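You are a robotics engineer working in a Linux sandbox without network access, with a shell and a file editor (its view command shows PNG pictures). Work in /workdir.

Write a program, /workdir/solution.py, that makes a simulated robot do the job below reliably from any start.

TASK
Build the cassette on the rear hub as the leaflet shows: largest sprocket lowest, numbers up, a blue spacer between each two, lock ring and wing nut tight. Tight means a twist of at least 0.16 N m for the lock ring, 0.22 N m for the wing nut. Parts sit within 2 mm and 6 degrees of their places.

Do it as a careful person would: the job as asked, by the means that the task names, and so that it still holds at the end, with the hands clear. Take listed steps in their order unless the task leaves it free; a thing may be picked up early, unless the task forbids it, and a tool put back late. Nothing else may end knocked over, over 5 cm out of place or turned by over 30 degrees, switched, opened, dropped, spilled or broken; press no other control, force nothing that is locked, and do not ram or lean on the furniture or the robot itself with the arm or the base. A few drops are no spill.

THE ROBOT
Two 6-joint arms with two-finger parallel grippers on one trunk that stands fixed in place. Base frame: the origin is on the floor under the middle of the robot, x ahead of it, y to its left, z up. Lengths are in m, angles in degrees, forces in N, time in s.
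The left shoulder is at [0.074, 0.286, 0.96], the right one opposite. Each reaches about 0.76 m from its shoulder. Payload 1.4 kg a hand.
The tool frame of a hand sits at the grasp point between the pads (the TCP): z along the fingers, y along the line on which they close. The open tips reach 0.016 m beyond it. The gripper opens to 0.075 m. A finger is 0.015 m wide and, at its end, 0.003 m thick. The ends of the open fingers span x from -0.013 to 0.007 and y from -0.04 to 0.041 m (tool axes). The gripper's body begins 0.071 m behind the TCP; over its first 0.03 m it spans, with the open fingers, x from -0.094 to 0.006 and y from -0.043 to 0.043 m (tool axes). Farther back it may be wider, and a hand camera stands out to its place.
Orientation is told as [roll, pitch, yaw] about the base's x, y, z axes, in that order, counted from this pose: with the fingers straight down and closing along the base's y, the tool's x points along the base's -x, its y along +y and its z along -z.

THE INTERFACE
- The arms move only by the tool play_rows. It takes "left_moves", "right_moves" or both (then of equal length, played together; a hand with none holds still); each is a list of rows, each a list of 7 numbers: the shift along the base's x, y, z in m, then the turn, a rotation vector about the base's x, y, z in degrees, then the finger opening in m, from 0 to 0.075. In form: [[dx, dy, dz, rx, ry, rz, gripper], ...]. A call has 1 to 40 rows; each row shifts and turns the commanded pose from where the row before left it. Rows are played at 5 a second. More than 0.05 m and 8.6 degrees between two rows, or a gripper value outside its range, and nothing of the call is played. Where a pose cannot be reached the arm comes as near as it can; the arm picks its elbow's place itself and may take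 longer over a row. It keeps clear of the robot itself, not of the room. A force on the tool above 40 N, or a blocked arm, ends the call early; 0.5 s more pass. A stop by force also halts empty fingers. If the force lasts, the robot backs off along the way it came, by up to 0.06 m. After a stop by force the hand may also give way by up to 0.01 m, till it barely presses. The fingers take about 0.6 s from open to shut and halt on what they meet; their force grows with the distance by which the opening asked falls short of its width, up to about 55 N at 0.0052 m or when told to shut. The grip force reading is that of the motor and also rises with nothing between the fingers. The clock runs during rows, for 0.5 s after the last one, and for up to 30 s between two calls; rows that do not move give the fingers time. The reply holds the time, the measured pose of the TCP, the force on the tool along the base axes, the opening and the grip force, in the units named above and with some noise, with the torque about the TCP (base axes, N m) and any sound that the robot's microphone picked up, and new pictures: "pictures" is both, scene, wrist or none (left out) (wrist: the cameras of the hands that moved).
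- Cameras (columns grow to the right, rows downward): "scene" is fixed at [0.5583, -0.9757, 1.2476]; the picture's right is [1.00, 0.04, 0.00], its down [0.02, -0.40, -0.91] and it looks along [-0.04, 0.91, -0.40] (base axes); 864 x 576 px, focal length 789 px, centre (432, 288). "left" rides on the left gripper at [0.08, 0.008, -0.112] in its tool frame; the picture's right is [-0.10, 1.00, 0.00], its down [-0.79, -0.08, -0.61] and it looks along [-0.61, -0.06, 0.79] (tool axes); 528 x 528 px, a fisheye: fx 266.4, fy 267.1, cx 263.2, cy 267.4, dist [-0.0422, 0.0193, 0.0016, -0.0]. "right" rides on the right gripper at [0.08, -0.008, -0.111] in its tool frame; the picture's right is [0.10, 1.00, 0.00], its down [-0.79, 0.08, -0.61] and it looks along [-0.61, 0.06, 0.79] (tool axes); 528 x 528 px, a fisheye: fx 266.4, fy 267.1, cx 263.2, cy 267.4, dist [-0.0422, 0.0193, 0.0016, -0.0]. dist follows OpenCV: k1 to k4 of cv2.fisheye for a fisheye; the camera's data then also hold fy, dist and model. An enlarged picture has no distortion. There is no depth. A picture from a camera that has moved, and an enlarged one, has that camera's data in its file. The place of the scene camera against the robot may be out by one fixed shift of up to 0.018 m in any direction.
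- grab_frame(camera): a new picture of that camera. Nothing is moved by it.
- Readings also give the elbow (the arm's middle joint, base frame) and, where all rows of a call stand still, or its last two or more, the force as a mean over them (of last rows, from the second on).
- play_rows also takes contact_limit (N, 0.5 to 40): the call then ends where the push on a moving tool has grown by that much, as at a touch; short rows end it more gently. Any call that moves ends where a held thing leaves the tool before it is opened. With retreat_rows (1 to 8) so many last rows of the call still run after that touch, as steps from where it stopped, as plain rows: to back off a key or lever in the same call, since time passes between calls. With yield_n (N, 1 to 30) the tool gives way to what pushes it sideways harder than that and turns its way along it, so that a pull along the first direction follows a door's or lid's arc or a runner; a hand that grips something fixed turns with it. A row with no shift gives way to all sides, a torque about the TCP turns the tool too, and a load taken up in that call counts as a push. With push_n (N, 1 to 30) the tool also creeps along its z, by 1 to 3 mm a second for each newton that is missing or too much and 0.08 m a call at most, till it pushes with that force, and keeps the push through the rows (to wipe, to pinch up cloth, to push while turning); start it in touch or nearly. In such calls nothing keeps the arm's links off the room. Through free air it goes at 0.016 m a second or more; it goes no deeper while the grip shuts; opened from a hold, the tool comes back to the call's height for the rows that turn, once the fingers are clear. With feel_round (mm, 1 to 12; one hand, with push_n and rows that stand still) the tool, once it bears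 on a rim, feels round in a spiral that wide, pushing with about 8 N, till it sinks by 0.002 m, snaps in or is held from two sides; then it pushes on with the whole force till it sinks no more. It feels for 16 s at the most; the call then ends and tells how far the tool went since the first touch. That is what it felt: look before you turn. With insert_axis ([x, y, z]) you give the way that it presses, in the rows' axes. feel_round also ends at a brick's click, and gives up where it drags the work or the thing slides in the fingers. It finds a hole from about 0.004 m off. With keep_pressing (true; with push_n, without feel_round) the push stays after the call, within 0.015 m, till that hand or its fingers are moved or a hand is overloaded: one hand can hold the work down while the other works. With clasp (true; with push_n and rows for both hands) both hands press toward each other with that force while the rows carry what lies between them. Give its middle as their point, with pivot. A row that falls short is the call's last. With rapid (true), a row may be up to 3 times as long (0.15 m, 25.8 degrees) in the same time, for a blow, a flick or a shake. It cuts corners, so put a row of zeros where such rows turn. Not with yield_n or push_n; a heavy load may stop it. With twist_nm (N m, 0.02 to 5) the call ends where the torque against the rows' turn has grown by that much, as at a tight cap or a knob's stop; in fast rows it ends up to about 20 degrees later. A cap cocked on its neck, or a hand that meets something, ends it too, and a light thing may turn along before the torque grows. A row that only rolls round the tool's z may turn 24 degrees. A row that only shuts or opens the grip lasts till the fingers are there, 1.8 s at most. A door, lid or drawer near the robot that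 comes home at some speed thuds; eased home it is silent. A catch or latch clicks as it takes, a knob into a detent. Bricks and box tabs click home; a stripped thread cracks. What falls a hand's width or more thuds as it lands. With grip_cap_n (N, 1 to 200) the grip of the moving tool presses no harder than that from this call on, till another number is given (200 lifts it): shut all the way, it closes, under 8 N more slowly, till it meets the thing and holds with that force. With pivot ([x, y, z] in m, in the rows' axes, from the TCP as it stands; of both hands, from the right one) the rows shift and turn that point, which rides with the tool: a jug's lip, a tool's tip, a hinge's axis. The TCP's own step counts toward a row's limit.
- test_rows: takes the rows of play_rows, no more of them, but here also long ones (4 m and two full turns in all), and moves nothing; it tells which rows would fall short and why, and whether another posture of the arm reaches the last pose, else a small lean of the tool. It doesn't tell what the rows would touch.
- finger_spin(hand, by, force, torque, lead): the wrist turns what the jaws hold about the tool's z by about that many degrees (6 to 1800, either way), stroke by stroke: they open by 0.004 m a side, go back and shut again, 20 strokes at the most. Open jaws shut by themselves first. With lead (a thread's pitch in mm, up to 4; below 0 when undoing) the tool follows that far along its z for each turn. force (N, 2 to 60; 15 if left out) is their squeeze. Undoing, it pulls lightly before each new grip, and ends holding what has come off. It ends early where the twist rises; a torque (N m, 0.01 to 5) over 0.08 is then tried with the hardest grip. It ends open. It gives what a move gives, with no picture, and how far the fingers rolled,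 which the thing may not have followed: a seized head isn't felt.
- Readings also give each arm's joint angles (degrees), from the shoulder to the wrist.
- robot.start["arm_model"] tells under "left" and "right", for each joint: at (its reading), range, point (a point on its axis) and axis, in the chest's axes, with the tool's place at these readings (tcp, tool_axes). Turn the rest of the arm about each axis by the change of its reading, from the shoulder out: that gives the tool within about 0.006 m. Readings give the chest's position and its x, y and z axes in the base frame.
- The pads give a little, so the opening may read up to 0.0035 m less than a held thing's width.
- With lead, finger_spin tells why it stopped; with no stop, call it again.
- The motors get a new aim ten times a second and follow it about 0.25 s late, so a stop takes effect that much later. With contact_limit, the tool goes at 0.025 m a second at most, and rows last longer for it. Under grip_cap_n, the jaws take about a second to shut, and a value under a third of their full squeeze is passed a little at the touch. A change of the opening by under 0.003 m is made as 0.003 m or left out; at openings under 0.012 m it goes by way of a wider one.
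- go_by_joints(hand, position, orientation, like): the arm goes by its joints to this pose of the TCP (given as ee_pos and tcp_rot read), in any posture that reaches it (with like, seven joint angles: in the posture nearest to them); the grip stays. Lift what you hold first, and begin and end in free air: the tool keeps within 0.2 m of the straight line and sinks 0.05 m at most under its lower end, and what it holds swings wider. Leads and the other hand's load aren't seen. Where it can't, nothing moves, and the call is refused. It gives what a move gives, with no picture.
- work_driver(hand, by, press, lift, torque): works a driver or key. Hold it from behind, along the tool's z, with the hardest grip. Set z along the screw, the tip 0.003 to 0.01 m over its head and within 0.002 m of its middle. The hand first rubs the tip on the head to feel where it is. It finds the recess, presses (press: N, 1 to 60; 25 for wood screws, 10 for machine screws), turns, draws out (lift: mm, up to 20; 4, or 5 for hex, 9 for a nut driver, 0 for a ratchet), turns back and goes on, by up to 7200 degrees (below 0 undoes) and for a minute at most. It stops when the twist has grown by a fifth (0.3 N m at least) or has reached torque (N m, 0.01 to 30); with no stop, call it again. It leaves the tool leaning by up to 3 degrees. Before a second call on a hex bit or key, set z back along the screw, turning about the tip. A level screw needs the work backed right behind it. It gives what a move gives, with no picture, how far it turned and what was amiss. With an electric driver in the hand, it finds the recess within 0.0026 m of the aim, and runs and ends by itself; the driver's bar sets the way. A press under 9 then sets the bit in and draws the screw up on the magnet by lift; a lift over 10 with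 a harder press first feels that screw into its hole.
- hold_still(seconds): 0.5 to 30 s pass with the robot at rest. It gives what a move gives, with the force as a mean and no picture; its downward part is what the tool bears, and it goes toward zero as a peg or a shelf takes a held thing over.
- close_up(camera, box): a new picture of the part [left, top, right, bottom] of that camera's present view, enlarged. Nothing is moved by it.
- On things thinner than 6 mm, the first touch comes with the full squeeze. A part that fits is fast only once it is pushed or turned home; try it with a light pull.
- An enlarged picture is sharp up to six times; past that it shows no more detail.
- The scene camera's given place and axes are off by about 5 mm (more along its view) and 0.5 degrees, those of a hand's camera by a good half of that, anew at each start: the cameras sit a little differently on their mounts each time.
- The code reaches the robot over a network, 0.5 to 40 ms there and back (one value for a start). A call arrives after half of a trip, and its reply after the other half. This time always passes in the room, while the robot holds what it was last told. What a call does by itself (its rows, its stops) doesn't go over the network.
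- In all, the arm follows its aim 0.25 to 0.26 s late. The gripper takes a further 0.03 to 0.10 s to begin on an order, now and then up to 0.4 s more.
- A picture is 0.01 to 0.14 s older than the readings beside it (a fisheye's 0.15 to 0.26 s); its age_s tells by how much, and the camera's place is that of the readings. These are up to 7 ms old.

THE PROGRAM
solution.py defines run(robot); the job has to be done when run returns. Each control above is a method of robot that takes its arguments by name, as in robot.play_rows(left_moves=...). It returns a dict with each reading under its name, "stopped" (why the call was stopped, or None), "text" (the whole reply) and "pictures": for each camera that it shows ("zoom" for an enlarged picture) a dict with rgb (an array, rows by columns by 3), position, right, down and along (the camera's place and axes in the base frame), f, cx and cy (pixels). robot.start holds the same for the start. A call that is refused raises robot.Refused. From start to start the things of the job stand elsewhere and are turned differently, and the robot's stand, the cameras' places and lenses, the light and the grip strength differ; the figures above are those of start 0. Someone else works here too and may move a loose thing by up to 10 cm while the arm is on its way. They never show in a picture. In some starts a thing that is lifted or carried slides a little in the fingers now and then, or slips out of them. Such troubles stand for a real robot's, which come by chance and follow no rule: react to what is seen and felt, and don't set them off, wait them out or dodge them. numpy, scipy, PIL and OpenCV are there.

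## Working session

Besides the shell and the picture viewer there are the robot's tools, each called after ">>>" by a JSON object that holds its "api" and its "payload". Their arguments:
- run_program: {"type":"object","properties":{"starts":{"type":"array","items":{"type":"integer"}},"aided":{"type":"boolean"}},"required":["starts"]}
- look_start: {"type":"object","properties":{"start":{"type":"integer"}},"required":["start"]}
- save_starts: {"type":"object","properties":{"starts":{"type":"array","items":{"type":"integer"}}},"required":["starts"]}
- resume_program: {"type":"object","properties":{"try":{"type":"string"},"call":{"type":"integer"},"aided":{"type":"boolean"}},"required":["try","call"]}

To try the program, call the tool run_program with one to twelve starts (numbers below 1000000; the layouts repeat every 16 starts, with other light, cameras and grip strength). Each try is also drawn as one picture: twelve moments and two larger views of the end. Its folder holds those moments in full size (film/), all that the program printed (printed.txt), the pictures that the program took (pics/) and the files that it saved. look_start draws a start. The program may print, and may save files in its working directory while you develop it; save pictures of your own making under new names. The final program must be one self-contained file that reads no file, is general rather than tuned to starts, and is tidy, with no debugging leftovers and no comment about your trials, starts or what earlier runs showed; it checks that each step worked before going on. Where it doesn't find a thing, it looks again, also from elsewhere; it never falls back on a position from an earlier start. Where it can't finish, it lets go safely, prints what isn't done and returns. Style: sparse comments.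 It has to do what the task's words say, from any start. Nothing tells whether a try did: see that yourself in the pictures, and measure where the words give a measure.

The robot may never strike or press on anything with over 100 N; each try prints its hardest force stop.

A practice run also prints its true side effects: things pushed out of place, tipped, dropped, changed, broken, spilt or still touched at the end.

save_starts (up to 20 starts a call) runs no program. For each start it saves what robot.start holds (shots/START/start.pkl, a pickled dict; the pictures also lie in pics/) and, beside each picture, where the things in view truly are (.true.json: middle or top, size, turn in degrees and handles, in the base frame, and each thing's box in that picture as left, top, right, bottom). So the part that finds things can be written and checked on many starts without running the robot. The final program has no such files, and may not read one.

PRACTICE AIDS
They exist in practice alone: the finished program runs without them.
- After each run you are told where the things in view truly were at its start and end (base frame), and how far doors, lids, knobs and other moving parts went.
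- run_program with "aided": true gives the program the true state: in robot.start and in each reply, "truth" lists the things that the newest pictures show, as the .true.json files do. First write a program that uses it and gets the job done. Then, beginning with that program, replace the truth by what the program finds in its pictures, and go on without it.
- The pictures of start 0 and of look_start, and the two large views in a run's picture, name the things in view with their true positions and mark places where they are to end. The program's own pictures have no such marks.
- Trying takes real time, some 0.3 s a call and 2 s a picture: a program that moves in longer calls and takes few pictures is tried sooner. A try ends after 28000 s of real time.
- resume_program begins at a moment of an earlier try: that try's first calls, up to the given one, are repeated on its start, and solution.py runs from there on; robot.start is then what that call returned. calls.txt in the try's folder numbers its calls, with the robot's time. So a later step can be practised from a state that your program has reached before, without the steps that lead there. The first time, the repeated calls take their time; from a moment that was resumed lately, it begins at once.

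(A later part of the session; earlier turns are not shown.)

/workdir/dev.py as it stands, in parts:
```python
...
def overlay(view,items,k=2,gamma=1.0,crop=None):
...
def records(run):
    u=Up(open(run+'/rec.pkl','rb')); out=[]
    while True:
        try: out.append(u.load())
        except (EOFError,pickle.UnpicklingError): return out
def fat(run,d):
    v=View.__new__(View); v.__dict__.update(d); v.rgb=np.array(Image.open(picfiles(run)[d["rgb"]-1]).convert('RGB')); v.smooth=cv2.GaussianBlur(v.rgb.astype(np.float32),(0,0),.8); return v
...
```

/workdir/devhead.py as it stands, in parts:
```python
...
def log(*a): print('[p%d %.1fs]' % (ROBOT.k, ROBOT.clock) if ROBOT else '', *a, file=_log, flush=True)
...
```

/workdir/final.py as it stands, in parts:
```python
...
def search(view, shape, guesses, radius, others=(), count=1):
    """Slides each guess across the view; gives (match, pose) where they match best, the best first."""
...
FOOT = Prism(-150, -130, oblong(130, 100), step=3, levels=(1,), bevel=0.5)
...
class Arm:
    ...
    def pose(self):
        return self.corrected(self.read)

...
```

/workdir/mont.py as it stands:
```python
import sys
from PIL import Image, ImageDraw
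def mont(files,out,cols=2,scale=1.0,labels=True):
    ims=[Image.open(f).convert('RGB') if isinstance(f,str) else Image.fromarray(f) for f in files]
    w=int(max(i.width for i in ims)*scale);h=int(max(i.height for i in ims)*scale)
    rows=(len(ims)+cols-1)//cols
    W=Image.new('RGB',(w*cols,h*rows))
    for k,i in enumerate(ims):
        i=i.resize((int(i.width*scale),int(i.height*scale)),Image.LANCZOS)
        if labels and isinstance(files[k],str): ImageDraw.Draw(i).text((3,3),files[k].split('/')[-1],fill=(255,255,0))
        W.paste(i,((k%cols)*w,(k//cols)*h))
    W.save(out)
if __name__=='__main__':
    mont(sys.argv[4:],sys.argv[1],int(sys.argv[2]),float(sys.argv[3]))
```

>>> {"api": "run_program", "payload": {"starts": [480,481,482,486,489,490,493,494], "aided": true}}

```text
start 480: the program ran to its end; ended at 1225 s after 869 calls; force stops 0; side effects: none; picture: runs/050_start480/film.png
truly, at the start (base frame, m): rear hub middle [0.544, 0.0, 0.829], turned -90.0 degrees; spoke guard middle [0.65, 0.346, 0.762], turned -88.0 degrees; thirty-two tooth sprocket middle [0.655, 0.186, 0.762], turned -88.0 degrees; spacer middle [0.535, -0.211, 0.764], turned -90.0 degrees; twenty-eight tooth sprocket middle [0.49, 0.346, 0.762], turned -88.0 degrees; spacer middle [0.535, -0.291, 0.764], turned -90.0 degrees; twenty-four tooth sprocket middle [0.489, 0.181, 0.762], turned -88.0 degrees; spacer middle [0.435, -0.126, 0.764], turned -90.0 degrees; twenty-one tooth sprocket middle [0.618, -0.137, 0.762], turned -90.0 degrees; spacer middle [0.46, -0.196, 0.764], turned -90.0 degrees; eighteen tooth sprocket middle [0.622, -0.367, 0.762], turned -90.0 degrees; spacer middle [0.468, -0.266, 0.764], turned -90.0 degrees; sixteen tooth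 sprocket middle [0.625, -0.255, 0.762], turned -90.0 degrees; spacer middle [0.455, -0.336, 0.764], turned -90.0 degrees; fourteen tooth sprocket middle [0.512, -0.127, 0.762], turned -90.0 degrees; spacer middle [0.388, -0.181, 0.764], turned -90.0 degrees
truly, at the end (base frame, m): rear hub middle [0.544, 0.0, 0.829], turned -90.0 degrees; spoke guard middle [0.65, 0.346, 0.762], turned -88.0 degrees; thirty-two tooth sprocket middle [0.655, 0.186, 0.762], turned -88.0 degrees; spacer middle [0.535, -0.211, 0.764], turned -90.0 degrees; twenty-eight tooth sprocket middle [0.49, 0.346, 0.762], turned -88.0 degrees; spacer middle [0.535, -0.291, 0.764], turned -90.0 degrees; twenty-four tooth sprocket middle [0.489, 0.181, 0.762], turned -88.0 degrees; spacer middle [0.435, -0.126, 0.764], turned -90.0 degrees; twenty-one tooth sprocket middle [0.618, -0.137, 0.762], turned -90.0 degrees; spacer middle [0.46, -0.196, 0.764], turned -90.0 degrees; eighteen tooth sprocket middle [0.622, -0.367, 0.762], turned -90.0 degrees; spacer middle [0.468, -0.266, 0.764], turned -90.0 degrees; sixteen tooth sprocket middle [0.625, -0.255, 0.762], turned -90.0 degrees; spacer middle [0.455, -0.336, 0.764], turned -90.0 degrees; fourteen tooth sprocket middle [0.512, -0.127, 0.762], turned -90.0 degrees; spacer middle [0.388, -0.181, 0.764], turned -90.0 degrees

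start 481: the program ran to its end; ended at 1098 s after 1316 calls; force stops 0; side effects: none; picture: runs/050_start481/film.png
truly, at the start (base frame, m): rear hub middle [0.54, 0.05, 0.829], turned -90.0 degrees; spoke guard middle [0.581, 0.41, 0.762], turned -96.0 degrees; thirty-two tooth sprocket middle [0.564, 0.251, 0.762], turned -96.0 degrees; spacer middle [0.539, -0.162, 0.764], turned -89.0 degrees; twenty-eight tooth sprocket middle [0.423, 0.432, 0.762], turned -96.0 degrees; spacer middle [0.539, -0.242, 0.764], turned -89.0 degrees; twenty-four tooth sprocket middle [0.399, 0.269, 0.762], turned -96.0 degrees; spacer middle [0.438, -0.078, 0.764], turned -89.0 degrees; twenty-one tooth sprocket middle [0.621, -0.087, 0.762], turned -89.0 degrees; spacer middle [0.463, -0.147, 0.764], turned -89.0 degrees; eighteen tooth sprocket middle [0.627, -0.317, 0.762], turned -89.0 degrees; spacer middle [0.472, -0.217, 0.764], turned -89.0 degrees; sixteen tooth sprocket middle [0.629, -0.205, 0.762], turned -89.0 degrees; spacer middle [0.46, -0.288, 0.764], turned -89.0 degrees; fourteen tooth sprocket middle [0.515, -0.078, 0.762], turned -89.0 degrees; spacer middle [0.391, -0.133, 0.764], turned -89.0 degrees
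truly, at the end (base frame, m): rear hub middle [0.54, 0.05, 0.829], turned -90.0 degrees; spoke guard middle [0.581, 0.41, 0.762], turned -96.0 degrees; thirty-two tooth sprocket middle [0.564, 0.251, 0.762], turned -96.0 degrees; spacer middle [0.539, -0.162, 0.764], turned -89.0 degrees; twenty-eight tooth sprocket middle [0.423, 0.432, 0.762], turned -96.0 degrees; spacer middle [0.539, -0.242, 0.764], turned -89.0 degrees; twenty-four tooth sprocket middle [0.399, 0.269, 0.762], turned -96.0 degrees; spacer middle [0.438, -0.078, 0.764], turned -89.0 degrees; twenty-one tooth sprocket middle [0.621, -0.087, 0.762], turned -89.0 degrees; spacer middle [0.463, -0.148, 0.764], turned -89.0 degrees; eighteen tooth sprocket middle [0.627, -0.317, 0.762], turned -89.0 degrees; spacer middle [0.472, -0.217, 0.764], turned -89.0 degrees; sixteen tooth sprocket middle [0.629, -0.205, 0.762], turned -89.0 degrees; spacer middle [0.46, -0.288, 0.764], turned -89.0 degrees; fourteen tooth sprocket middle [0.515, -0.078, 0.762], turned -89.0 degrees; spacer middle [0.391, -0.133, 0.764], turned -89.0 degrees

start 482: the program ran to its end; ended at 832 s after 537 calls; force stops 0; side effects: none; picture: runs/050_start482/film.png
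truly, at the start (base frame, m): rear hub middle [0.49, 0.2, 0.829], turned -90.0 degrees; spoke guard middle [0.584, 0.533, 0.762], turned -89.0 degrees; thirty-two tooth sprocket middle [0.587, 0.373, 0.762], turned -89.0 degrees; spacer middle [0.485, -0.011, 0.764], turned -90.0 degrees; twenty-eight tooth sprocket middle [0.425, 0.536, 0.762], turned -89.0 degrees; spacer middle [0.485, -0.091, 0.764], turned -90.0 degrees; twenty-four tooth sprocket middle [0.421, 0.37, 0.762], turned -89.0 degrees; spacer middle [0.385, 0.074, 0.764], turned -90.0 degrees; twenty-one tooth sprocket middle [0.568, 0.063, 0.762], turned -90.0 degrees; spacer middle [0.41, 0.004, 0.764], turned -90.0 degrees; eighteen tooth sprocket middle [0.572, -0.167, 0.762], turned -90.0 degrees; spacer middle [0.418, -0.066, 0.764], turned -90.0 degrees; sixteen tooth sprocket middle [0.575, -0.055, 0.762], turned -90.0 degrees; spacer middle [0.405, -0.136, 0.764], turned -90.0 degrees; fourteen tooth sprocket middle [0.462, 0.073, 0.762], turned -90.0 degrees; spacer middle [0.338, 0.019, 0.764], turned -90.0 degrees
truly, at the end (base frame, m): rear hub middle [0.49, 0.2, 0.829], turned -90.0 degrees; spoke guard middle [0.584, 0.533, 0.762], turned -89.0 degrees; thirty-two tooth sprocket middle [0.587, 0.373, 0.762], turned -89.0 degrees; spacer middle [0.485, -0.011, 0.764], turned -90.0 degrees; twenty-eight tooth sprocket middle [0.425, 0.536, 0.762], turned -89.0 degrees; spacer middle [0.485, -0.091, 0.764], turned -90.0 degrees; twenty-four tooth sprocket middle [0.421, 0.37, 0.762], turned -89.0 degrees; spacer middle [0.385, 0.074, 0.764], turned -90.0 degrees; twenty-one tooth sprocket middle [0.568, 0.063, 0.762], turned -90.0 degrees; spacer middle [0.41, 0.004, 0.764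], turned -90.0 degrees; eighteen tooth sprocket middle [0.572, -0.167, 0.762], turned -90.0 degrees; spacer middle [0.418, -0.066, 0.764], turned -90.0 degrees; sixteen tooth sprocket middle [0.575, -0.055, 0.762], turned -90.0 degrees; spacer middle [0.405, -0.136, 0.764], turned -90.0 degrees; fourteen tooth sprocket middle [0.462, 0.073, 0.762], turned -90.0 degrees; spacer middle [0.338, 0.019, 0.764], turned -90.0 degrees

start 486: the program ran to its end; ended at 1291 s after 985 calls; force stops 0; side effects: none; picture: runs/050_start486/film.png
truly, at the start (base frame, m): rear hub middle [0.575, 0.15, 0.829], turned 164.0 degrees; spoke guard middle [0.583, 0.476, 0.762], turned -95.0 degrees; thirty-two tooth sprocket middle [0.57, 0.316, 0.762], turned -95.0 degrees; spacer middle [0.557, -0.064, 0.764], turned -90.0 degrees; twenty-eight tooth sprocket middle [0.425, 0.494, 0.762], turned -95.0 degrees; spacer middle [0.558, -0.144, 0.764], turned -90.0 degrees; twenty-four tooth sprocket middle [0.404, 0.33, 0.762], turned -95.0 degrees; spacer middle [0.457, 0.02, 0.764], turned -90.0 degrees; twenty-one tooth sprocket middle [0.64, 0.01, 0.762], turned -90.0 degrees; spacer middle [0.482, -0.05, 0.764], turned -90.0 degrees; eighteen tooth sprocket middle [0.645, -0.22, 0.762], turned -90.0 degrees; spacer middle [0.49, -0.12, 0.764], turned -90.0 degrees; sixteen tooth sprocket middle [0.647, -0.108, 0.762], turned -90.0 degrees; spacer middle [0.478, -0.19, 0.764], turned -90.0 degrees; fourteen tooth sprocket middle [0.534, 0.019, 0.762], turned -90.0 degrees; spacer middle [0.41, -0.035, 0.764], turned -90.0 degrees
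truly, at the end (base frame, m): rear hub middle [0.576, 0.149, 0.829], turned 164.0 degrees; spoke guard middle [0.583, 0.476, 0.762], turned -95.0 degrees; thirty-two tooth sprocket middle [0.57, 0.316, 0.762], turned -95.0 degrees; spacer middle [0.557, -0.064, 0.764], turned -90.0 degrees; twenty-eight tooth sprocket middle [0.425, 0.494, 0.762], turned -95.0 degrees; spacer middle [0.558, -0.144, 0.764], turned -90.0 degrees; twenty-four tooth sprocket middle [0.404, 0.33, 0.762], turned -95.0 degrees; spacer middle [0.456, 0.02, 0.764], turned -90.0 degrees; twenty-one tooth sprocket middle [0.64, 0.01, 0.762], turned -90.0 degrees; spacer middle [0.482, -0.05, 0.764], turned -90.0 degrees; eighteen tooth sprocket middle [0.645, -0.22, 0.762], turned -90.0 degrees; spacer middle [0.49, -0.12, 0.764], turned -90.0 degrees; sixteen tooth sprocket middle [0.647, -0.108, 0.762], turned -90.0 degrees; spacer middle [0.478, -0.19, 0.764], turned -90.0 degrees; fourteen tooth sprocket middle [0.533, 0.019, 0.762], turned -90.0 degrees; spacer middle [0.41, -0.035, 0.764], turned -90.0 degrees

start 489: the program ran to its end; ended at 1007 s after 686 calls; force stops 0; side effects: none; picture: runs/050_start489/film.png
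truly, at the start (base frame, m): rear hub middle [0.49, 0.1, 0.829], turned -90.0 degrees; spoke guard middle [0.562, 0.437, 0.762], turned -96.0 degrees; thirty-two tooth sprocket middle [0.547, 0.278, 0.762], turned -96.0 degrees; spacer middle [0.499, -0.112, 0.764], turned -87.0 degrees; twenty-eight tooth sprocket middle [0.405, 0.458, 0.762], turned -96.0 degrees; spacer middle [0.503, -0.192, 0.764], turned -87.0 degrees; twenty-four tooth sprocket middle [0.381, 0.294, 0.762], turned -96.0 degrees; spacer middle [0.395, -0.032, 0.764], turned -87.0 degrees; twenty-one tooth sprocket middle [0.579, -0.034, 0.762], turned -87.0 degrees; spacer middle [0.423, -0.101, 0.764], turned -87.0 degrees; eighteen tooth sprocket middle [0.593, -0.264, 0.762], turned -87.0 degrees; spacer middle [0.435, -0.17, 0.764], turned -87.0 degrees; sixteen tooth sprocket middle [0.591, -0.152, 0.762], turned -87.0 degrees; spacer middle [0.425, -0.241, 0.764], turned -87.0 degrees; fourteen tooth sprocket middle [0.472, -0.03, 0.762], turned -87.0 degrees; spacer middle [0.351, -0.089, 0.764], turned -87.0 degrees
truly, at the end (base frame, m): rear hub middle [0.49, 0.1, 0.829], turned -90.0 degrees; spoke guard middle [0.562, 0.437, 0.762], turned -96.0 degrees; thirty-two tooth sprocket middle [0.547, 0.278, 0.762], turned -96.0 degrees; spacer middle [0.499, -0.112, 0.764], turned -87.0 degrees; twenty-eight tooth sprocket middle [0.405, 0.458, 0.762], turned -96.0 degrees; spacer middle [0.503, -0.192, 0.764], turned -87.0 degrees; twenty-four tooth sprocket middle [0.381, 0.294, 0.762], turned -96.0 degrees; spacer middle [0.395, -0.032, 0.764], turned -87.0 degrees; twenty-one tooth sprocket middle [0.579, -0.034, 0.762], turned -87.0 degrees; spacer middle [0.423, -0.101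, 0.764], turned -87.0 degrees; eighteen tooth sprocket middle [0.593, -0.264, 0.762], turned -87.0 degrees; spacer middle [0.435, -0.17, 0.764], turned -87.0 degrees; sixteen tooth sprocket middle [0.591, -0.152, 0.762], turned -87.0 degrees; spacer middle [0.425, -0.241, 0.764], turned -87.0 degrees; fourteen tooth sprocket middle [0.472, -0.03, 0.762], turned -87.0 degrees; spacer middle [0.351, -0.089, 0.764], turned -87.0 degrees

start 490: the program ran to its end; ended at 1645 s after 1226 calls; force stops 0; side effects: none; picture: runs/050_start490/film.png
truly, at the start (base frame, m): rear hub middle [0.54, 0.05, 0.829], turned -90.0 degrees; spoke guard middle [0.589, 0.382, 0.762], turned -88.0 degrees; thirty-two tooth sprocket middle [0.595, 0.222, 0.762], turned -88.0 degrees; spacer middle [0.522, -0.163, 0.764], turned -91.0 degrees; twenty-eight tooth sprocket middle [0.43, 0.382, 0.762], turned -88.0 degrees; spacer middle [0.52, -0.243, 0.764], turned -91.0 degrees; twenty-four tooth sprocket middle [0.429, 0.217, 0.762], turned -88.0 degrees; spacer middle [0.424, -0.076, 0.764], turned -91.0 degrees; twenty-one tooth sprocket middle [0.607, -0.091, 0.762], turned -91.0 degrees; spacer middle [0.447, -0.146, 0.764], turned -91.0 degrees; eighteen tooth sprocket middle [0.605, -0.321, 0.762], turned -91.0 degrees; spacer middle [0.454, -0.217, 0.764], turned -91.0 degrees; sixteen tooth sprocket middle [0.611, -0.21, 0.762], turned -91.0 degrees; spacer middle [0.439, -0.286, 0.764], turned -91.0 degrees; fourteen tooth sprocket middle [0.501, -0.079, 0.762], turned -91.0 degrees; spacer middle [0.376, -0.13, 0.764], turned -91.0 degrees
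truly, at the end (base frame, m): rear hub middle [0.54, 0.05, 0.829], turned -88.0 degrees; spoke guard middle [0.589, 0.382, 0.762], turned -88.0 degrees; thirty-two tooth sprocket middle [0.595, 0.222, 0.762], turned -88.0 degrees; spacer middle [0.522, -0.163, 0.764], turned -91.0 degrees; twenty-eight tooth sprocket middle [0.43, 0.382, 0.762], turned -88.0 degrees; spacer middle [0.52, -0.243, 0.764], turned -91.0 degrees; twenty-four tooth sprocket middle [0.429, 0.217, 0.762], turned -88.0 degrees; spacer middle [0.424, -0.076, 0.764], turned -91.0 degrees; twenty-one tooth sprocket middle [0.607, -0.091, 0.762], turned -91.0 degrees; spacer middle [0.447, -0.146, 0.764], turned -91.0 degrees; eighteen tooth sprocket middle [0.605, -0.321, 0.762], turned -91.0 degrees; spacer middle [0.454, -0.217, 0.764], turned -91.0 degrees; sixteen tooth sprocket middle [0.611, -0.21, 0.762], turned -91.0 degrees; spacer middle [0.439, -0.286, 0.764], turned -91.0 degrees; fourteen tooth sprocket middle [0.501, -0.079, 0.762], turned -91.0 degrees; spacer middle [0.376, -0.13, 0.764], turned -91.0 degrees

start 493: the program ran to its end; ended at 1154 s after 783 calls; force stops 0; side effects: none; picture: runs/050_start493/film.png
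truly, at the start (base frame, m): rear hub middle [0.49, 0.05, 0.829], turned -90.0 degrees; spoke guard middle [0.599, 0.39, 0.762], turned -84.0 degrees; thirty-two tooth sprocket middle [0.615, 0.231, 0.762], turned -84.0 degrees; spacer middle [0.496, -0.159, 0.764], turned -90.0 degrees; twenty-eight tooth sprocket middle [0.44, 0.379, 0.762], turned -84.0 degrees; spacer middle [0.496, -0.239, 0.764], turned -90.0 degrees; twenty-four tooth sprocket middle [0.45, 0.214, 0.762], turned -84.0 degrees; spacer middle [0.395, -0.074, 0.764], turned -90.0 degrees; twenty-one tooth sprocket middle [0.578, -0.085, 0.762], turned -90.0 degrees; spacer middle [0.42, -0.144, 0.764], turned -90.0 degrees; eighteen tooth sprocket middle [0.583, -0.315, 0.762], turned -90.0 degrees; spacer middle [0.429, -0.214, 0.764], turned -90.0 degrees; sixteen tooth sprocket middle [0.586, -0.203, 0.762], turned -90.0 degrees; spacer middle [0.416, -0.284, 0.764], turned -90.0 degrees; fourteen tooth sprocket middle [0.472, -0.076, 0.762], turned -90.0 degrees; spacer middle [0.348, -0.13, 0.764], turned -90.0 degrees
truly, at the end (base frame, m): rear hub middle [0.49, 0.05, 0.829], turned -91.0 degrees; spoke guard middle [0.599, 0.39, 0.762], turned -84.0 degrees; thirty-two tooth sprocket middle [0.615, 0.231, 0.762], turned -84.0 degrees; spacer middle [0.496, -0.159, 0.764], turned -90.0 degrees; twenty-eight tooth sprocket middle [0.44, 0.379, 0.762], turned -84.0 degrees; spacer middle [0.496, -0.239, 0.764], turned -90.0 degrees; twenty-four tooth sprocket middle [0.45, 0.214, 0.762], turned -84.0 degrees; spacer middle [0.395, -0.074, 0.764], turned -90.0 degrees; twenty-one tooth sprocket middle [0.578, -0.085, 0.762], turned -90.0 degrees; spacer middle [0.42, -0.144, 0.764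], turned -90.0 degrees; eighteen tooth sprocket middle [0.583, -0.315, 0.762], turned -90.0 degrees; spacer middle [0.429, -0.214, 0.764], turned -90.0 degrees; sixteen tooth sprocket middle [0.586, -0.203, 0.762], turned -90.0 degrees; spacer middle [0.416, -0.284, 0.764], turned -90.0 degrees; fourteen tooth sprocket middle [0.472, -0.076, 0.762], turned -90.0 degrees; spacer middle [0.348, -0.13, 0.764], turned -90.0 degrees

start 494: the program ran to its end; ended at 1734 s after 1287 calls; force stops 0; side effects: none; picture: runs/050_start494/film.png
truly, at the start (base frame, m): rear hub middle [0.537, 0.052, 0.829], turned -92.0 degrees; spoke guard middle [0.563, 0.388, 0.762], turned -89.0 degrees; thirty-two tooth sprocket middle [0.567, 0.229, 0.762], turned -89.0 degrees; spacer middle [0.535, -0.161, 0.764], turned -90.0 degrees; twenty-eight tooth sprocket middle [0.403, 0.389, 0.762], turned -89.0 degrees; spacer middle [0.535, -0.241, 0.764], turned -90.0 degrees; twenty-four tooth sprocket middle [0.402, 0.224, 0.762], turned -89.0 degrees; spacer middle [0.435, -0.076, 0.764], turned -90.0 degrees; twenty-one tooth sprocket middle [0.618, -0.087, 0.762], turned -90.0 degrees; spacer middle [0.46, -0.146, 0.764], turned -90.0 degrees; eighteen tooth sprocket middle [0.622, -0.317, 0.762], turned -90.0 degrees; spacer middle [0.468, -0.216, 0.764], turned -90.0 degrees; sixteen tooth sprocket middle [0.625, -0.205, 0.762], turned -90.0 degrees; spacer middle [0.455, -0.286, 0.764], turned -90.0 degrees; fourteen tooth sprocket middle [0.512, -0.077, 0.762], turned -90.0 degrees; spacer middle [0.388, -0.131, 0.764], turned -90.0 degrees
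truly, at the end (base frame, m): rear hub middle [0.534, 0.051, 0.829], turned -89.0 degrees; spoke guard middle [0.563, 0.388, 0.762], turned -89.0 degrees; thirty-two tooth sprocket middle [0.567, 0.229, 0.762], turned -89.0 degrees; spacer middle [0.535, -0.161, 0.764], turned -90.0 degrees; twenty-eight tooth sprocket middle [0.403, 0.389, 0.762], turned -89.0 degrees; spacer middle [0.535, -0.241, 0.764], turned -90.0 degrees; twenty-four tooth sprocket middle [0.402, 0.224, 0.762], turned -89.0 degrees; spacer middle [0.435, -0.076, 0.764], turned -90.0 degrees; twenty-one tooth sprocket middle [0.618, -0.087, 0.762], turned -90.0 degrees; spacer middle [0.46, -0.146, 0.764], turned -90.0 degrees; eighteen tooth sprocket middle [0.622, -0.317, 0.762], turned -90.0 degrees; spacer middle [0.468, -0.216, 0.764], turned -90.0 degrees; sixteen tooth sprocket middle [0.625, -0.205, 0.762], turned -90.0 degrees; spacer middle [0.455, -0.286, 0.764], turned -90.0 degrees; fourteen tooth sprocket middle [0.512, -0.077, 0.762], turned -90.0 degrees; spacer middle [0.388, -0.131, 0.764], turned -90.0 degrees
```

```bash
cd /workdir && cat > tw.py <<'E'
import re,sys,glob
for d in sorted(glob.glob('/workdir/runs/%s_*'%sys.argv[1])):
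    print('==',d[-3:]); cur=[]; n=0; runs=0
    for l in open(d+'/log.txt'):
        m=re.match(r'\[p(\d+) ([\d.]+)s\] +(.*)',l)
        if not m:
            if 'Error' in l or 'Failed' in l or 'Stuck' in l: print('!!',l.strip()[:80])
            continue
        t=m.group(3)
        if t.startswith('step'):
            k=re.match(r'step (\S+) (\S+) .*\] (\S+) w (\S+)',t); cur.append((int(k.group(1)),float(k.group(2)),float(k.group(3)),float(k.group(4))))
        elif t.startswith('twist'):
            if cur:
                n+=1
                if n<=int(sys.argv[2]): print('  (%d) p%s %s | tare %s | %s | turned %.0f w %.1f>%.1f'%(runs,m.group(1),t.split('[')[0],' '.join('%.0f'%(c[2]*100) for c in cur if c[0]<=0),' '.join('%.0f'%(c[2]*100) for c in cur if c[0]>0),cur[-1][1]-cur[3][1],cur[4][3],cur[-1][3]))
                cur=[]; runs=0
            else: runs+=1
        elif re.match('STROKES|TROUBLE|SOUND|FOOT',t): print(' ',m.group(2),t[:90])
        elif t.startswith('CK'): print('  n=%d'%n,m.group(2),t) if n else None; n=0
E
python3 tw.py 050 4
```

```text
== 480
  63.8 TROUBLE the lock ring is not where it was
  168.7 STROKES right 45 110
  (14) p141 twist 19 of 70 True 0.46  | tare -11 6 10 5 | 23 20 29 33 36 37 33 31 51 74 56 | turned 20 w 39.7>39.7
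  464.4 FOOT 0.86 [ 0.29  0.55 -0.  ] yaw -0.3 tilt [-0.02  0.03]
  n=1 464.4 CK 379 p17
  591.4 TROUBLE that side of the wing nut rests on the bench
  708.8 STROKES left 45 100
  1149.9 STROKES right 35 60
  (25) p210 twist 38 of 41 True 0.13  | tare -9 4 7 10 | 30 41 36 59 47 51 46 48 57 52 42 77 57 91 63 74 54 40 33 23 | turned 38 w 48.0>46.5
  1193.4 STROKES right 40 90
  (0) p213 twist 7 of 36 True 0.71  | tare -12 1 7 8 | 29 63 68 73 79 90 | turned 8 w 47.7>47.7
  1224.8 FOOT 0.86 [ 0.12  0.24 -0.  ] yaw -0.5 tilt [-0.02  0.02]
  n=2 1224.8 CK 869 p20
== 481
  149.9 STROKES left 40 120
  (12) p114 twist 20 of 75 True 0.51  | tare -8 13 4 9 | 9 20 23 21 26 24 31 28 42 31 63 77 | turned 20 w 38.5>38.0
  399.1 FOOT 0.85 [-1.33  1.88 -0.  ] yaw 0.2 tilt [-0.02  0.03]
  n=1 399.1 CK 324 p17
  433.9 TROUBLE something keeps the fingers from the sleeve
  861.7 TROUBLE cannot find the sleeve
  868.3 FOOT 0.81 [ 0.09  0.86 -0.  ] yaw -0.1 tilt [-0.03  0.02]
  977.6 TROUBLE cannot find the sleeve
  984.4 FOOT 0.78 [ 0.5  -0.11 -0.  ] yaw 0.0 tilt [0.   0.03]
  1096.8 TROUBLE cannot find the sleeve
!! raise Stuck("cannot find the " + ("hub" if self.post is None else parts[0].name)
!! <run_path>.Stuck: cannot find the sleeve
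== 482
  115.0 STROKES left 10 190
  (8) p72 twist 14 of 110 True 0.59  | tare -7 4 4 -6 | 16 27 34 17 37 19 29 39 64 78 | turned 15 w 38.2>38.0
  320.5 FOOT 0.92 [ 0.01  0.8  -0.  ] yaw 0.1 tilt [-0.05 -0.03]
  n=1 320.5 CK 229 p17
  472.3 STROKES left 10 190
  (13) p124 twist 40 of 106 True 0.38  | tare -6 -2 13 3 | 10 11 19 30 14 29 26 27 35 33 36 41 44 46 57 57 69 64 63 62 58 51 | turned 41 w 47.9>47.5
  831.9 FOOT 0.89 [0.17 1.21 0.  ] yaw -0.1 tilt [-0.04 -0.03]
  n=1 831.9 CK 537 p20
== 486
  104.8 STROKES left 45 130
  311.5 STROKES left 25 60
  (11) p84 twist 16 of 45 True 0.48  | tare -6 5 6 5 | 9 26 28 33 29 28 35 28 53 73 | turned 16 w 38.1>37.7
  343.1 FOOT 0.97 [-0.72 -0.02 -0.  ] yaw 0.1 tilt [ 0.03 -0.03]
  n=1 343.1 CK 265 p17
  351.1 TROUBLE the sleeve has moved
  358.4 TROUBLE the sleeve is not where it was
  750.8 STROKES left 35 100
  1189.6 TROUBLE stopped in row 1 (left hand): the held thing left the tool; the commanded pose is 
  1196.8 FOOT 0.96 [-0.74 -0.13 -0.  ] yaw 0.1 tilt [ 0.03 -0.02]
  1196.8 STROKES left 35 100
  (25) p312 twist 2 of 42 True 0.00  | tare -7 6 3 5 | 18 30 29 27 50 29 52 37 39 35 47 53 58 52 56 47 38 40 33 -0 | turned 40 w 47.9>46.2
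  1235.2 TROUBLE stopped in row 1 (left hand): the held thing left the tool; the commanded pose is 
  1242.2 FOOT 0.95 [-0.51 -0.23 -0.  ] yaw -0.0 tilt [ 0.02 -0.01]
  1242.2 STROKES left 35 100
  (0) p318 twist 2 of 36 True 0.00  | tare -9 9 8 2 | 37 71 46 52 70 59 79 63 72 56 43 49 39 | turned 24 w 47.9>46.9
  (0) p320 twist 31 of 36 True 0.30  | tare -6 -4 9 1 | 20 39 37 59 41 44 39 60 71 55 74 60 60 75 46 41 39 | turned 32 w 47.9>47.3
  1291.0 FOOT 0.95 [-1.02  1.74 -0.  ] yaw -0.3 tilt [ 0.03 -0.02]
  n=3 1291.0 CK 985 p20
== 489
  108.3 STROKES left 10 190
  (8) p83 twist 14 of 110 True 0.47  | tare -6 1 11 10 | 15 26 25 25 33 20 33 58 65 | turned 14 w 39.2>39.2
  312.1 FOOT 0.85 [-1.8   1.65 -0.  ] yaw 0.2 tilt [-0.03  0.01]
  n=1 312.1 CK 234 p17
  496.9 STROKES left 15 140
  963.1 TROUBLE stopped in row 1 (left hand): the held thing left the tool; the commanded pose is 
  969.7 FOOT 0.89 [-2.35  2.   -0.  ] yaw 0.4 tilt [-0.04  0.01]
  971.4 STROKES left 15 140
  (24) p150 twist 1 of 113 True 0.00  | tare -10 9 1 3 | 23 32 14 33 35 38 43 45 55 54 72 70 67 55 73 73 66 72 69 56 | turned 36 w 47.7>47.4
  (0) p152 twist 3 of 113 True 0.73  | tare -10 3 1 8 | 34 51 81 85 | turned 3 w 47.7>47.7
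  1007.1 FOOT 0.83 [-2.43  1.74 -0.  ] yaw 0.5 tilt [-0.03  0.  ]
  n=2 1007.1 CK 686 p20
== 490
  117.2 STROKES left 45 130
  370.6 STROKES left 25 50
  (13) p86 twist 21 of 40 True 0.64  | tare -8 6 9 9 | 7 10 22 37 30 30 28 32 30 35 44 73 91 | turned 21 w 38.6>38.0
  403.4 FOOT 0.86 [-2.27  1.71 -0.  ] yaw 0.2 tilt [-0.04  0.  ]
  n=1 403.4 CK 290 p17
  579.9 STROKES left 35 100
  1028.7 STROKES left 50 130
  1057.6 TROUBLE stopped in row 1 (left hand): the held thing left the tool; the commanded pose is 
  1063.8 FOOT 0.85 [-1.84  1.37 -0.  ] yaw 0.3 tilt [-0.03  0.01]
  1065.4 STROKES left 35 100
  (25) p155 twist 20 of 21 False 0.00  | tare -5 2 -7 16 | 23 62 49 28 51 26 73 35 32 25 40 25 7 13 | turned 28 w 47.8>45.5
  1094.0 STROKES left 45 120
  1122.8 TROUBLE stopped in row 1 (left hand): the held thing left the tool; the commanded pose is 
  1128.7 FOOT 0.83 [-1.87  1.26 -0.  ] yaw 0.6 tilt [-0.04  0.01]
  1128.7 STROKES left 35 100
  (0) p163 twist 12 of 12 False 0.00  | tare -10 8 8 9 | 64 68 70 33 45 84 43 52 50 83 48 37 26 24 19 8 | turned 31 w 48.1>46.5
  1157.4 STROKES left 40 110
  1179.4 TROUBLE stopped in row 1 (left hand): the held thing left the tool; the commanded pose is 
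  1186.0 FOOT 0.83 [-1.49  1.19 -0.  ] yaw 0.6 tilt [-0.04  0.01]
  1186.0 STROKES left 35 100
  (0) p171 twist 14 of 15 False 0.00  | tare -1 -2 12 -1 | 38 43 45 52 45 48 32 36 | turned 13 w 47.8>47.6
  1210.2 STROKES left 40 110
  1241.2 TROUBLE stopped in row 1 (left hand): the held thing left the tool; the commanded pose is 
  1247.0 FOOT 0.85 [-1.1   1.19 -0.  ] yaw 0.9 tilt [-0.04  0.01]
  1247.0 STROKES left 35 100
  (0) p179 twist 70 of 72 True 0.00  | tare -21 18 11 10 | 51 54 78 73 55 56 88 47 39 33 42 23 9 -20 -6 | turned 30 w 48.1>45.1
  1273.4 STROKES left 50 130
  1312.6 STROKES left 35 100
  1345.4 TROUBLE stopped in row 1 (left hand): the held thing left the tool; the commanded pose is 
  1350.6 FOOT 0.87 [-1.84  1.37 -0.  ] yaw 1.2 tilt [-0.04  0.01]
  1350.6 STROKES left 35 100
  1399.3 TROUBLE stopped in row 1 (left hand): the held thing left the tool; the commanded pose is 
  1404.7 FOOT 0.84 [-1.23  1.14 -0.  ] yaw 1.4 tilt [-0.03  0.01]
  1404.7 STROKES left 35 100
  1453.4 TROUBLE stopped in row 1 (left hand): the held thing left the tool; the commanded pose is 
  1459.7 FOOT 0.85 [-0.83  0.98 -0.  ] yaw 1.4 tilt [-0.04  0.  ]
  1459.7 STROKES left 35 100
  1506.5 TROUBLE stopped in row 1 (left hand): the held thing left the tool; the commanded pose is 
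  1512.8 FOOT 0.85 [-1.13  1.4  -0.  ] yaw 1.5 tilt [-0.03  0.01]
  1512.8 STROKES left 35 100
  1554.7 TROUBLE stopped in row 1 (left hand): the held thing left the tool; the commanded pose is 
  1560.0 FOOT 0.83 [-2.13  1.68 -0.  ] yaw 1.9 tilt [-0.04  0.01]
  1562.4 STROKES left 35 100
  1586.6 STROKES right 40 60
  1645.1 FOOT 0.77 [ 0.89 -0.62 -0.  ] yaw -0.3 tilt [-0.01  0.02]
  n=11 1645.1 CK 1226 p20
== 493
  117.1 STROKES left 30 150
  (2) p77 twist 44 of 90 False -0.03  | tare -9 11 8 4 | 17 9 7 9 4 5 8 16 14 6 18 12 9 9 15 12 16 10 12 5 7 10 | turned 44 w 39.2>38.9
  (8) p87 twist 16 of 90 True 0.68  | tare -15 6 -5 5 | 21 33 28 35 28 30 33 38 74 88 | turned 16 w 38.1>38.1
  400.8 FOOT 0.80 [-3.22  0.82 -0.  ] yaw -0.9 tilt [-0.02  0.03]
  n=2 400.8 CK 308 p17
  613.8 STROKES left 25 130
  1101.8 TROUBLE stopped in row 1 (left hand): the held thing left the tool; the commanded pose is 
  1108.8 FOOT 0.79 [-2.9   0.97 -0.  ] yaw -0.7 tilt [-0.02  0.02]
  1110.4 STROKES left 25 130
  (25) p157 twist 1 of 117 True 0.00  | tare -7 10 2 -0 | 57 25 54 46 54 70 74 62 66 64 58 76 75 48 25 | turned 28 w 48.1>47.0
  (0) p159 twist 6 of 115 True 0.77  | tare -6 9 4 6 | 40 57 57 86 90 | turned 6 w 47.8>47.8
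  1154.1 FOOT 0.81 [-2.34  1.05 -0.  ] yaw -0.8 tilt [-0.03  0.02]
  n=2 1154.1 CK 783 p20
== 494
  107.7 STROKES left 45 130
  347.1 STROKES left 25 60
  (12) p85 twist 30 of 45 True 0.41  | tare -10 1 6 4 | 22 23 29 37 29 33 34 33 28 36 19 13 2 14 29 47 79 | turned 31 w 39.7>38.0
  383.1 FOOT 0.85 [-1.73  1.43 -0.  ] yaw 0.2 tilt [-0.04  0.01]
  n=1 383.1 CK 283 p17
  493.9 TROUBLE the wing nut is not where it was
  822.0 STROKES left 35 100
  1288.7 STROKES right 40 60
  (25) p316 twist 28 of 30 True 0.25  | tare -11 3 6 0 | 24 25 27 34 39 42 39 60 48 53 53 68 45 43 32 | turned 28 w 47.9>47.5
  1330.1 STROKES right 55 100
  1355.9 TROUBLE stopped in row 1 (right hand): the held thing left the tool; the commanded pose is
  1368.9 FOOT 0.81 [ 0.98 -0.42  0.  ] yaw 0.0 tilt [-0.02  0.02]
  1369.7 STROKES left 35 100
  (0) p324 twist 11 of 11 False 0.00  | tare -10 14 11 -7 | 45 67 45 58 35 29 23 20 23 6 -4 -0 | turned 24 w 47.9>44.8
  1392.3 STROKES left 40 120
  1420.6 TROUBLE stopped in row 1 (left hand): the held thing left the tool; the commanded pose is 
  1426.1 FOOT 0.85 [-0.67  0.98  0.  ] yaw 0.7 tilt [-0.04  0.01]
  1426.1 STROKES left 35 100
  (0) p332 twist 11 of 12 False 0.00  | tare -5 6 13 13 | 61 33 61 49 66 46 46 39 34 20 12 4 7 | turned 26 w 48.0>46.0
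  1460.6 STROKES left 40 120
  1489.2 TROUBLE stopped in row 1 (left hand): the held thing left the tool; the commanded pose is 
  1494.9 FOOT 0.88 [-0.5   0.27 -0.  ] yaw 1.1 tilt [-0.04  0.01]
  1494.9 STROKES left 35 100
  (1) p341 twist 2 of 100 True 0.00  | tare -12 24 10 -3 | 37 74 79 45 63 77 52 35 42 16 5 -3 | turned 23 w 47.9>46.3
  1537.0 TROUBLE stopped in row 1 (left hand): the held thing left the tool; the commanded pose is 
  1543.4 FOOT 0.87 [-0.24  0.44 -0.  ] yaw 1.5 tilt [-0.04  0.01]
  1543.4 STROKES left 35 100
  1574.1 STROKES left 50 130
  1608.2 TROUBLE stopped in row 1 (left hand): the held thing left the tool; the commanded pose is 
  1614.3 FOOT 0.87 [-0.05 -0.31 -0.  ] yaw 2.1 tilt [-0.04  0.01]
  1615.9 STROKES left 35 100
  1642.7 STROKES left 40 120
  1667.8 TROUBLE stopped in row 1 (left hand): the held thing left the tool; the commanded pose is 
  1675.9 FOOT 0.85 [ 0.98  0.4  -0.  ] yaw 0.1 tilt [-0.03  0.  ]
  1675.9 STROKES left 35 100
  1733.6 FOOT 0.84 [0.8  0.26 0.  ] yaw 0.1 tilt [-0.03  0.01]
  n=8 1733.6 CK 1287 p20
```

```bash
cd /workdir && for s in 480 482 486 489 490 493 494; do echo "== $s"; awk '/CK .* p19/{f=1} f' runs/050_start$s/log.txt | grep -E "thread|twist|TROUBLE" | tail -n 200 | python3 -c "
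import sys,re
L=sys.stdin.read().split('\n'); o=[]
for l in L:
    m=re.search(r'thread \S+ \[.* (\S+?) *\] yaw (\S+)',l)
    if m: o.append('%.0f'%(float(m.group(2))%180))
    m=re.search(r'twist (\S+) of (\S+) (\S+) (\S+) .* w (\S+)',l)
    if m: o.append('[%s/%s%s%s %s]'%(m.group(1),m.group(2),'S' if m.group(3)=='True' else '','' if m.group(4)=='0.00' else ' T'+m.group(4),'t' if float(m.group(5))>30 else 'b'))
    if 'TROUBLE' in l: o.append('<T lost>')
k=next(i for i,x in enumerate(o) if ('S' in x or 'T' in x) and i>20)
print(' '.join(o[k-6:k+26]))"; done; grep -A22 "p152 .*thread" runs/050_start490/log.txt | cut -c1-150
```

```text
== 480
[91/91 t] 100 [90/91 b] 10 [91/91 t] 100 [77/90S b] 43 43 43 [38/41S T0.13 t] 23 24 23 [7/36S T0.71 t] 19
== 482
166 [180/181 b] 166 [182/183 b] 180 179 [40/106S T0.38 t] 149
== 486
[90/90 b] 132 [91/91 t] 42 [91/91 b] 133 [40/91S t] 93 93 <T lost> 79 79 [2/42S t] 79 79 <T lost> 74 74 [2/36S t] 76 76 [31/36S T0.30 t] 56
== 489
[89/89 t] 86 [91/92 b] 176 [88/90 t] 86 [70/93S b] 39 39 <T lost> 18 18 [1/113S t] 18 17 [3/113S T0.73 t] 14
== 490
[90/91 t] 104 [90/91 b] 35 36 32 <T lost> 31 30 [20/21 b] 30 30 30 <T lost> 21 23 [12/12 b] 22 22 22 <T lost> 24 24 [14/15 b] 24 24 24 <T lost> 81 81 [70/72S b] 33
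== 493
[88/89 t] 85 [91/92 b] 177 [88/89 t] 87 [81/93S b] 30 30 <T lost> 21 20 [1/117S t] 20 20 [6/115S T0.77 t] 16
== 494
[89/90 t] 109 [93/94 b] 17 [90/91 t] 107 [88/92S b] 39 40 39 [28/30S T0.25 t] 22 23 21 <T lost> 24 23 [11/11 b] 23 24 24 <T lost> 24 25 [11/12 b] 24 [2/89S t] 24 24 24 <T lost> 22
```

```bash
cd /workdir && python3 s2.py 050; awk '/CK .* p17/{f=1} f' runs/050_start481/log.txt | head -60 | cut -c1-170; grep -E "TRUTH" runs/050_*/log.txt | cut -c1-150 | head -20
```

```text
480 r44 <gone> r44 S r64 S r44 S r75 <that side of the wing nut rest> r75 S
481 l40 S r64 <keep> r76 <NOFIND> <NOFIND> <NOFIND>
482 l16 S l24 S l16 S l32 S
486 l36 S l36 <moved> l36 <gone> l36 S l36 m S l56 S <LOST> S <LOST> S
489 l28 S l44 S l24 m S r40 m S <LOST> S
490 l40 S r44 S l36 S r40 m S <LOST> S <LOST> S <LOST> S <LOST> S <LOST> S <LOST> S <LOST> S <LOST> S <LOST> S
493 l36 S r40 m S l28 m S r36 m S <LOST> S
494 l36 S r44 S l36 S r40 <gone> r44 m S <LOST> S <LOST> S <LOST> S <LOST> S <LOST> S <LOST> S
[p116 399.1s] CK 324 p17
[p116 399.1s] ===== sleeve right lean 64 yaw 220 slant 0
[p118 407.3s] close 0.83 [-1.47 -1.99  2.32] yaw -0.0 tilt [-0.08  0.04]
[p118 410.0s]       settle 0 [-1.9  -0.79 -0.52 -0.05  0.23  0.01]
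[p118 411.9s]       settle 1 [-1.6   0.01 -0.62 -0.14  0.23  0.15]
[p118 413.9s]       settle 2 [-1.8   0.81 -0.42  0.05  0.22 -0.02]
[p118 415.8s]       settle 3 [0.3  1.01 0.48 0.04 0.02 0.08]
[p119 416.5s] close 0.94 [ 0.19 -0.12 -0.02] yaw 0.0 tilt [1.09 0.1 ]
[p119 421.0s]   sank False [-0.77 -1.08  3.3  -0.06 -1.12 -0.16]
[p120 422.5s]   down 0.94 [ 1.77 -1.53 -2.93]
[p121 424.8s] close 0.92 [-0.02  0.56  0.13] yaw 0.0 tilt [0.62 0.1 ]
[p121 426.7s]       settle 0 [-1.09 -0.89 -0.83  0.02  0.12  0.38]
[p121 428.7s]       settle 1 [-0.79 -0.49 -1.03 -0.08 -0.07  0.31]
[p122 429.4s] close 0.92 [ 0.37 -1.05  0.63] yaw -0.0 tilt [-1.49 -0.1 ]
[p122 433.9s]   sank False [ 0.24  0.18  4.96 -0.    1.55 -0.2 ]
[p122 433.9s] TROUBLE something keeps the fingers from the sleeve
[p122 436.3s] ===== sleeve right lean 76 yaw 220 slant 0
[p124 442.5s] close 0.92 [ 0.9  -0.55 -0.87] yaw -0.0 tilt [-0.01 -0.04]
[p124 445.2s]       settle 0 [ 0.38 -1.46 -0.05  0.12 -0.03  0.29]
[p124 447.1s]       settle 1 [-0.12 -0.96  0.25  0.11 -0.23 -0.11]
[p125 447.9s] close 0.90 [-0.53  0.17 -0.16] yaw 0.0 tilt [-0.04 -0.13]
[p125 453.2s]   sank False [ 0.57  1.17  2.07 -0.12  0.27  0.25]
[p126 453.9s]   down 0.90 [-0.    1.09 -2.64]
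[p126 457.0s]   w 15.2 of 16.8
[p127 459.3s]   held 0.84 [-0.11 -0.15 -0.28] yaw -0.0 tilt [0.09 0.2 ] w 15.2 corner [ 0.05 -1.87 11.4 ]
[p128 468.3s]   held 0.76 [ 0.03 -0.65 -0.16] yaw -0.0 tilt [-1.48 -0.39] w 15.2 corner [ 0.1  -1.51 11.52]
[p128 468.3s]   site 0.48 [-21.09   4.81   9.62] yaw 1.6 tilt [-3.55  2.48]
[p128 468.3s]     at [22.52 -6.73 35.92] yaw -142.2 tilt [ 4.18 -1.57] [ 0.1 -0.6  1.1]
[p129 471.9s]   held 0.80 [ 0.06 -0.87  0.37] yaw -0.0 tilt [0.85 0.33] w 15.2 corner [-0.03 -0.48 11.16]
[p129 471.9s]   site 0.47 [-0.63 -0.83 -2.31] yaw -0.2 tilt [-0.26  0.48]
[p129 471.9s]     at [ 3.79  1.04 41.68] yaw -140.5 tilt [ 0.1  -1.64] [-2.9 -2.9  0. ]
[p130 479.2s]   held 0.68 [  1.84 -15.61   6.73] yaw 0.0 tilt [-11.45   0.48] w 15.2 corner [-1.92 13.96  7.34]
[p130 479.2s]   site 0.40 [ 3.98 -1.2   3.23] yaw -0.0 tilt [0.51 0.6 ]
[p130 479.2s]     at [-14.56  12.57  17.07] yaw -140.4 tilt [8.32 5.78] [1.1 1.4 0.3]
[p130 483.8s]       settle 0 [ -4.39  -7.73 -15.65  -1.86   2.4   -0.73]
[p130 485.7s]       settle 1 [ -3.99  -7.63 -15.15  -1.87   2.28  -0.81]
[p131 501.0s]   eye 0.27 0.68 [ -2.21  -7.22 -11.11] yaw -140.1 tilt [ 1.98 -2.21] hub [-0.    0.49 -0.  ] [ 2.3 -2.9  2.9]
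[p132 503.1s]   eye 0.43 0.69 [ -0.55  -3.61 -10.39] yaw -140.1 tilt [ 4.63 -6.45] hub [ 0.05  0.6  -0.  ] [ 1.2 -0.5  1. ]
[p132 503.1s] NOT ON HUB
[p336 753.9s]   eye 0.29 0.66 [-2.02 -4.5  -3.17] yaw -140.1 tilt [ 0.32 -2.42] hub [-0.5   0.47 -0.  ] [-1.2 -2.2 -0.2]
[p337 753.9s]   eye 0.41 0.67 [-1.68 -4.11 -9.8 ] yaw -140.2 tilt [ 4.77 -5.71] hub [-0.45  0.47 -0.  ] [-1.2 -2.2 -0.2]
[p337 753.9s] NOT ON HUB
[p479 861.7s] TROUBLE cannot find the sleeve
[p480 868.3s] FOOT 0.81 [ 0.09  0.86 -0.  ] yaw -0.1 tilt [-0.03  0.02]
[p481 869.2s]   eye 0.42 0.66 [-2.13 -4.97 -9.45] yaw -140.0 tilt [ 3.74 -5.43] hub [-0.19  0.6   0.  ] [-1.7  0.2 -1.9]
[p482 869.2s]   eye 0.38 0.65 [-2.27 -5.71 -8.56] yaw -140.3 tilt [ 3.88 -7.45] hub [-0.19  0.6   0.  ] [-1.7  0.2 -1.9]
[p482 869.2s] NOT ON HUB
[p631 977.6s] TROUBLE cannot find the sleeve
[p632 984.4s] FOOT 0.78 [ 0.5  -0.11 -0.  ] yaw 0.0 tilt [0.   0.03]
[p633 985.3s]   eye 0.27 0.68 [ -2.52  -5.41 -13.75] yaw -140.2 tilt [ 0.87 -0.36] hub [ 0.   -0.35 -0.  ] [-1.6 -0.1 -1.1]
[p634 985.3s]   eye 0.45 0.69 [-1.25  3.67 -2.56] yaw -140.2 tilt [-6.76  6.76] hub [ 0.02 -0.33 -0.  ] [-1.6 -0.1 -1.1]
[p634 985.3s] NOT ON HUB
[p779 1096.8s] TROUBLE cannot find the sleeve
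[p779 1096.8s] Traceback (most recent call last):
  File "solution.py", line 2301, in run
    b.mount(p)
    ~~~~~~~^^^
  File "solution.py", line 2166, in mount
    if self.advance():
       ~~~~~~~~~~~~^^
```

```bash
cd /workdir && cat > /tmp/f.py <<'E'
from dev import *
run='runs/050_start481'; R=[r for r in records(run) if r['tag']=='locate']; ims=[]
for k in (127,128,129,130,131,336):
    a=[r for r in R if r['views'][0]['rgb']==k]; v=fat(run,a[0]['views'][0])
    print(k,[(r['where'],round(r['score'],2)) for r in a], v.pose.p)
    ims.append(cv2.resize(overlay(v,[(r['shape'],r['pose']) for r in a[-2:]],gamma=.6)[::-1,::-1],(600,600),interpolation=cv2.INTER_AREA))
mont(ims,'/tmp/m.png',3,1)
E
timeout 300 python3 - < /tmp/f.py
```

```text
127 [('see_held<pick', 0.84)] [ 0.29 -0.26  0.92]
128 [('see_held<sight', 0.76), ('see_site<sight', 0.48)] [ 0.44 -0.05  0.91]
129 [('see_held<sight', 0.8), ('see_site<sight', 0.47)] [ 0.45 -0.03  0.92]
130 [('see_held<sight', 0.47), ('see_held<sight', 0.68), ('see_site<sight', 0.4)] [ 0.44 -0.03  0.89]
131 [('observe<inspect', 0.27), ('observe<inspect', 0.68)] [0.39 0.2  1.06]
336 [('observe<inspect', 0.29), ('observe<inspect', 0.66)] [0.4  0.2  1.06]
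```

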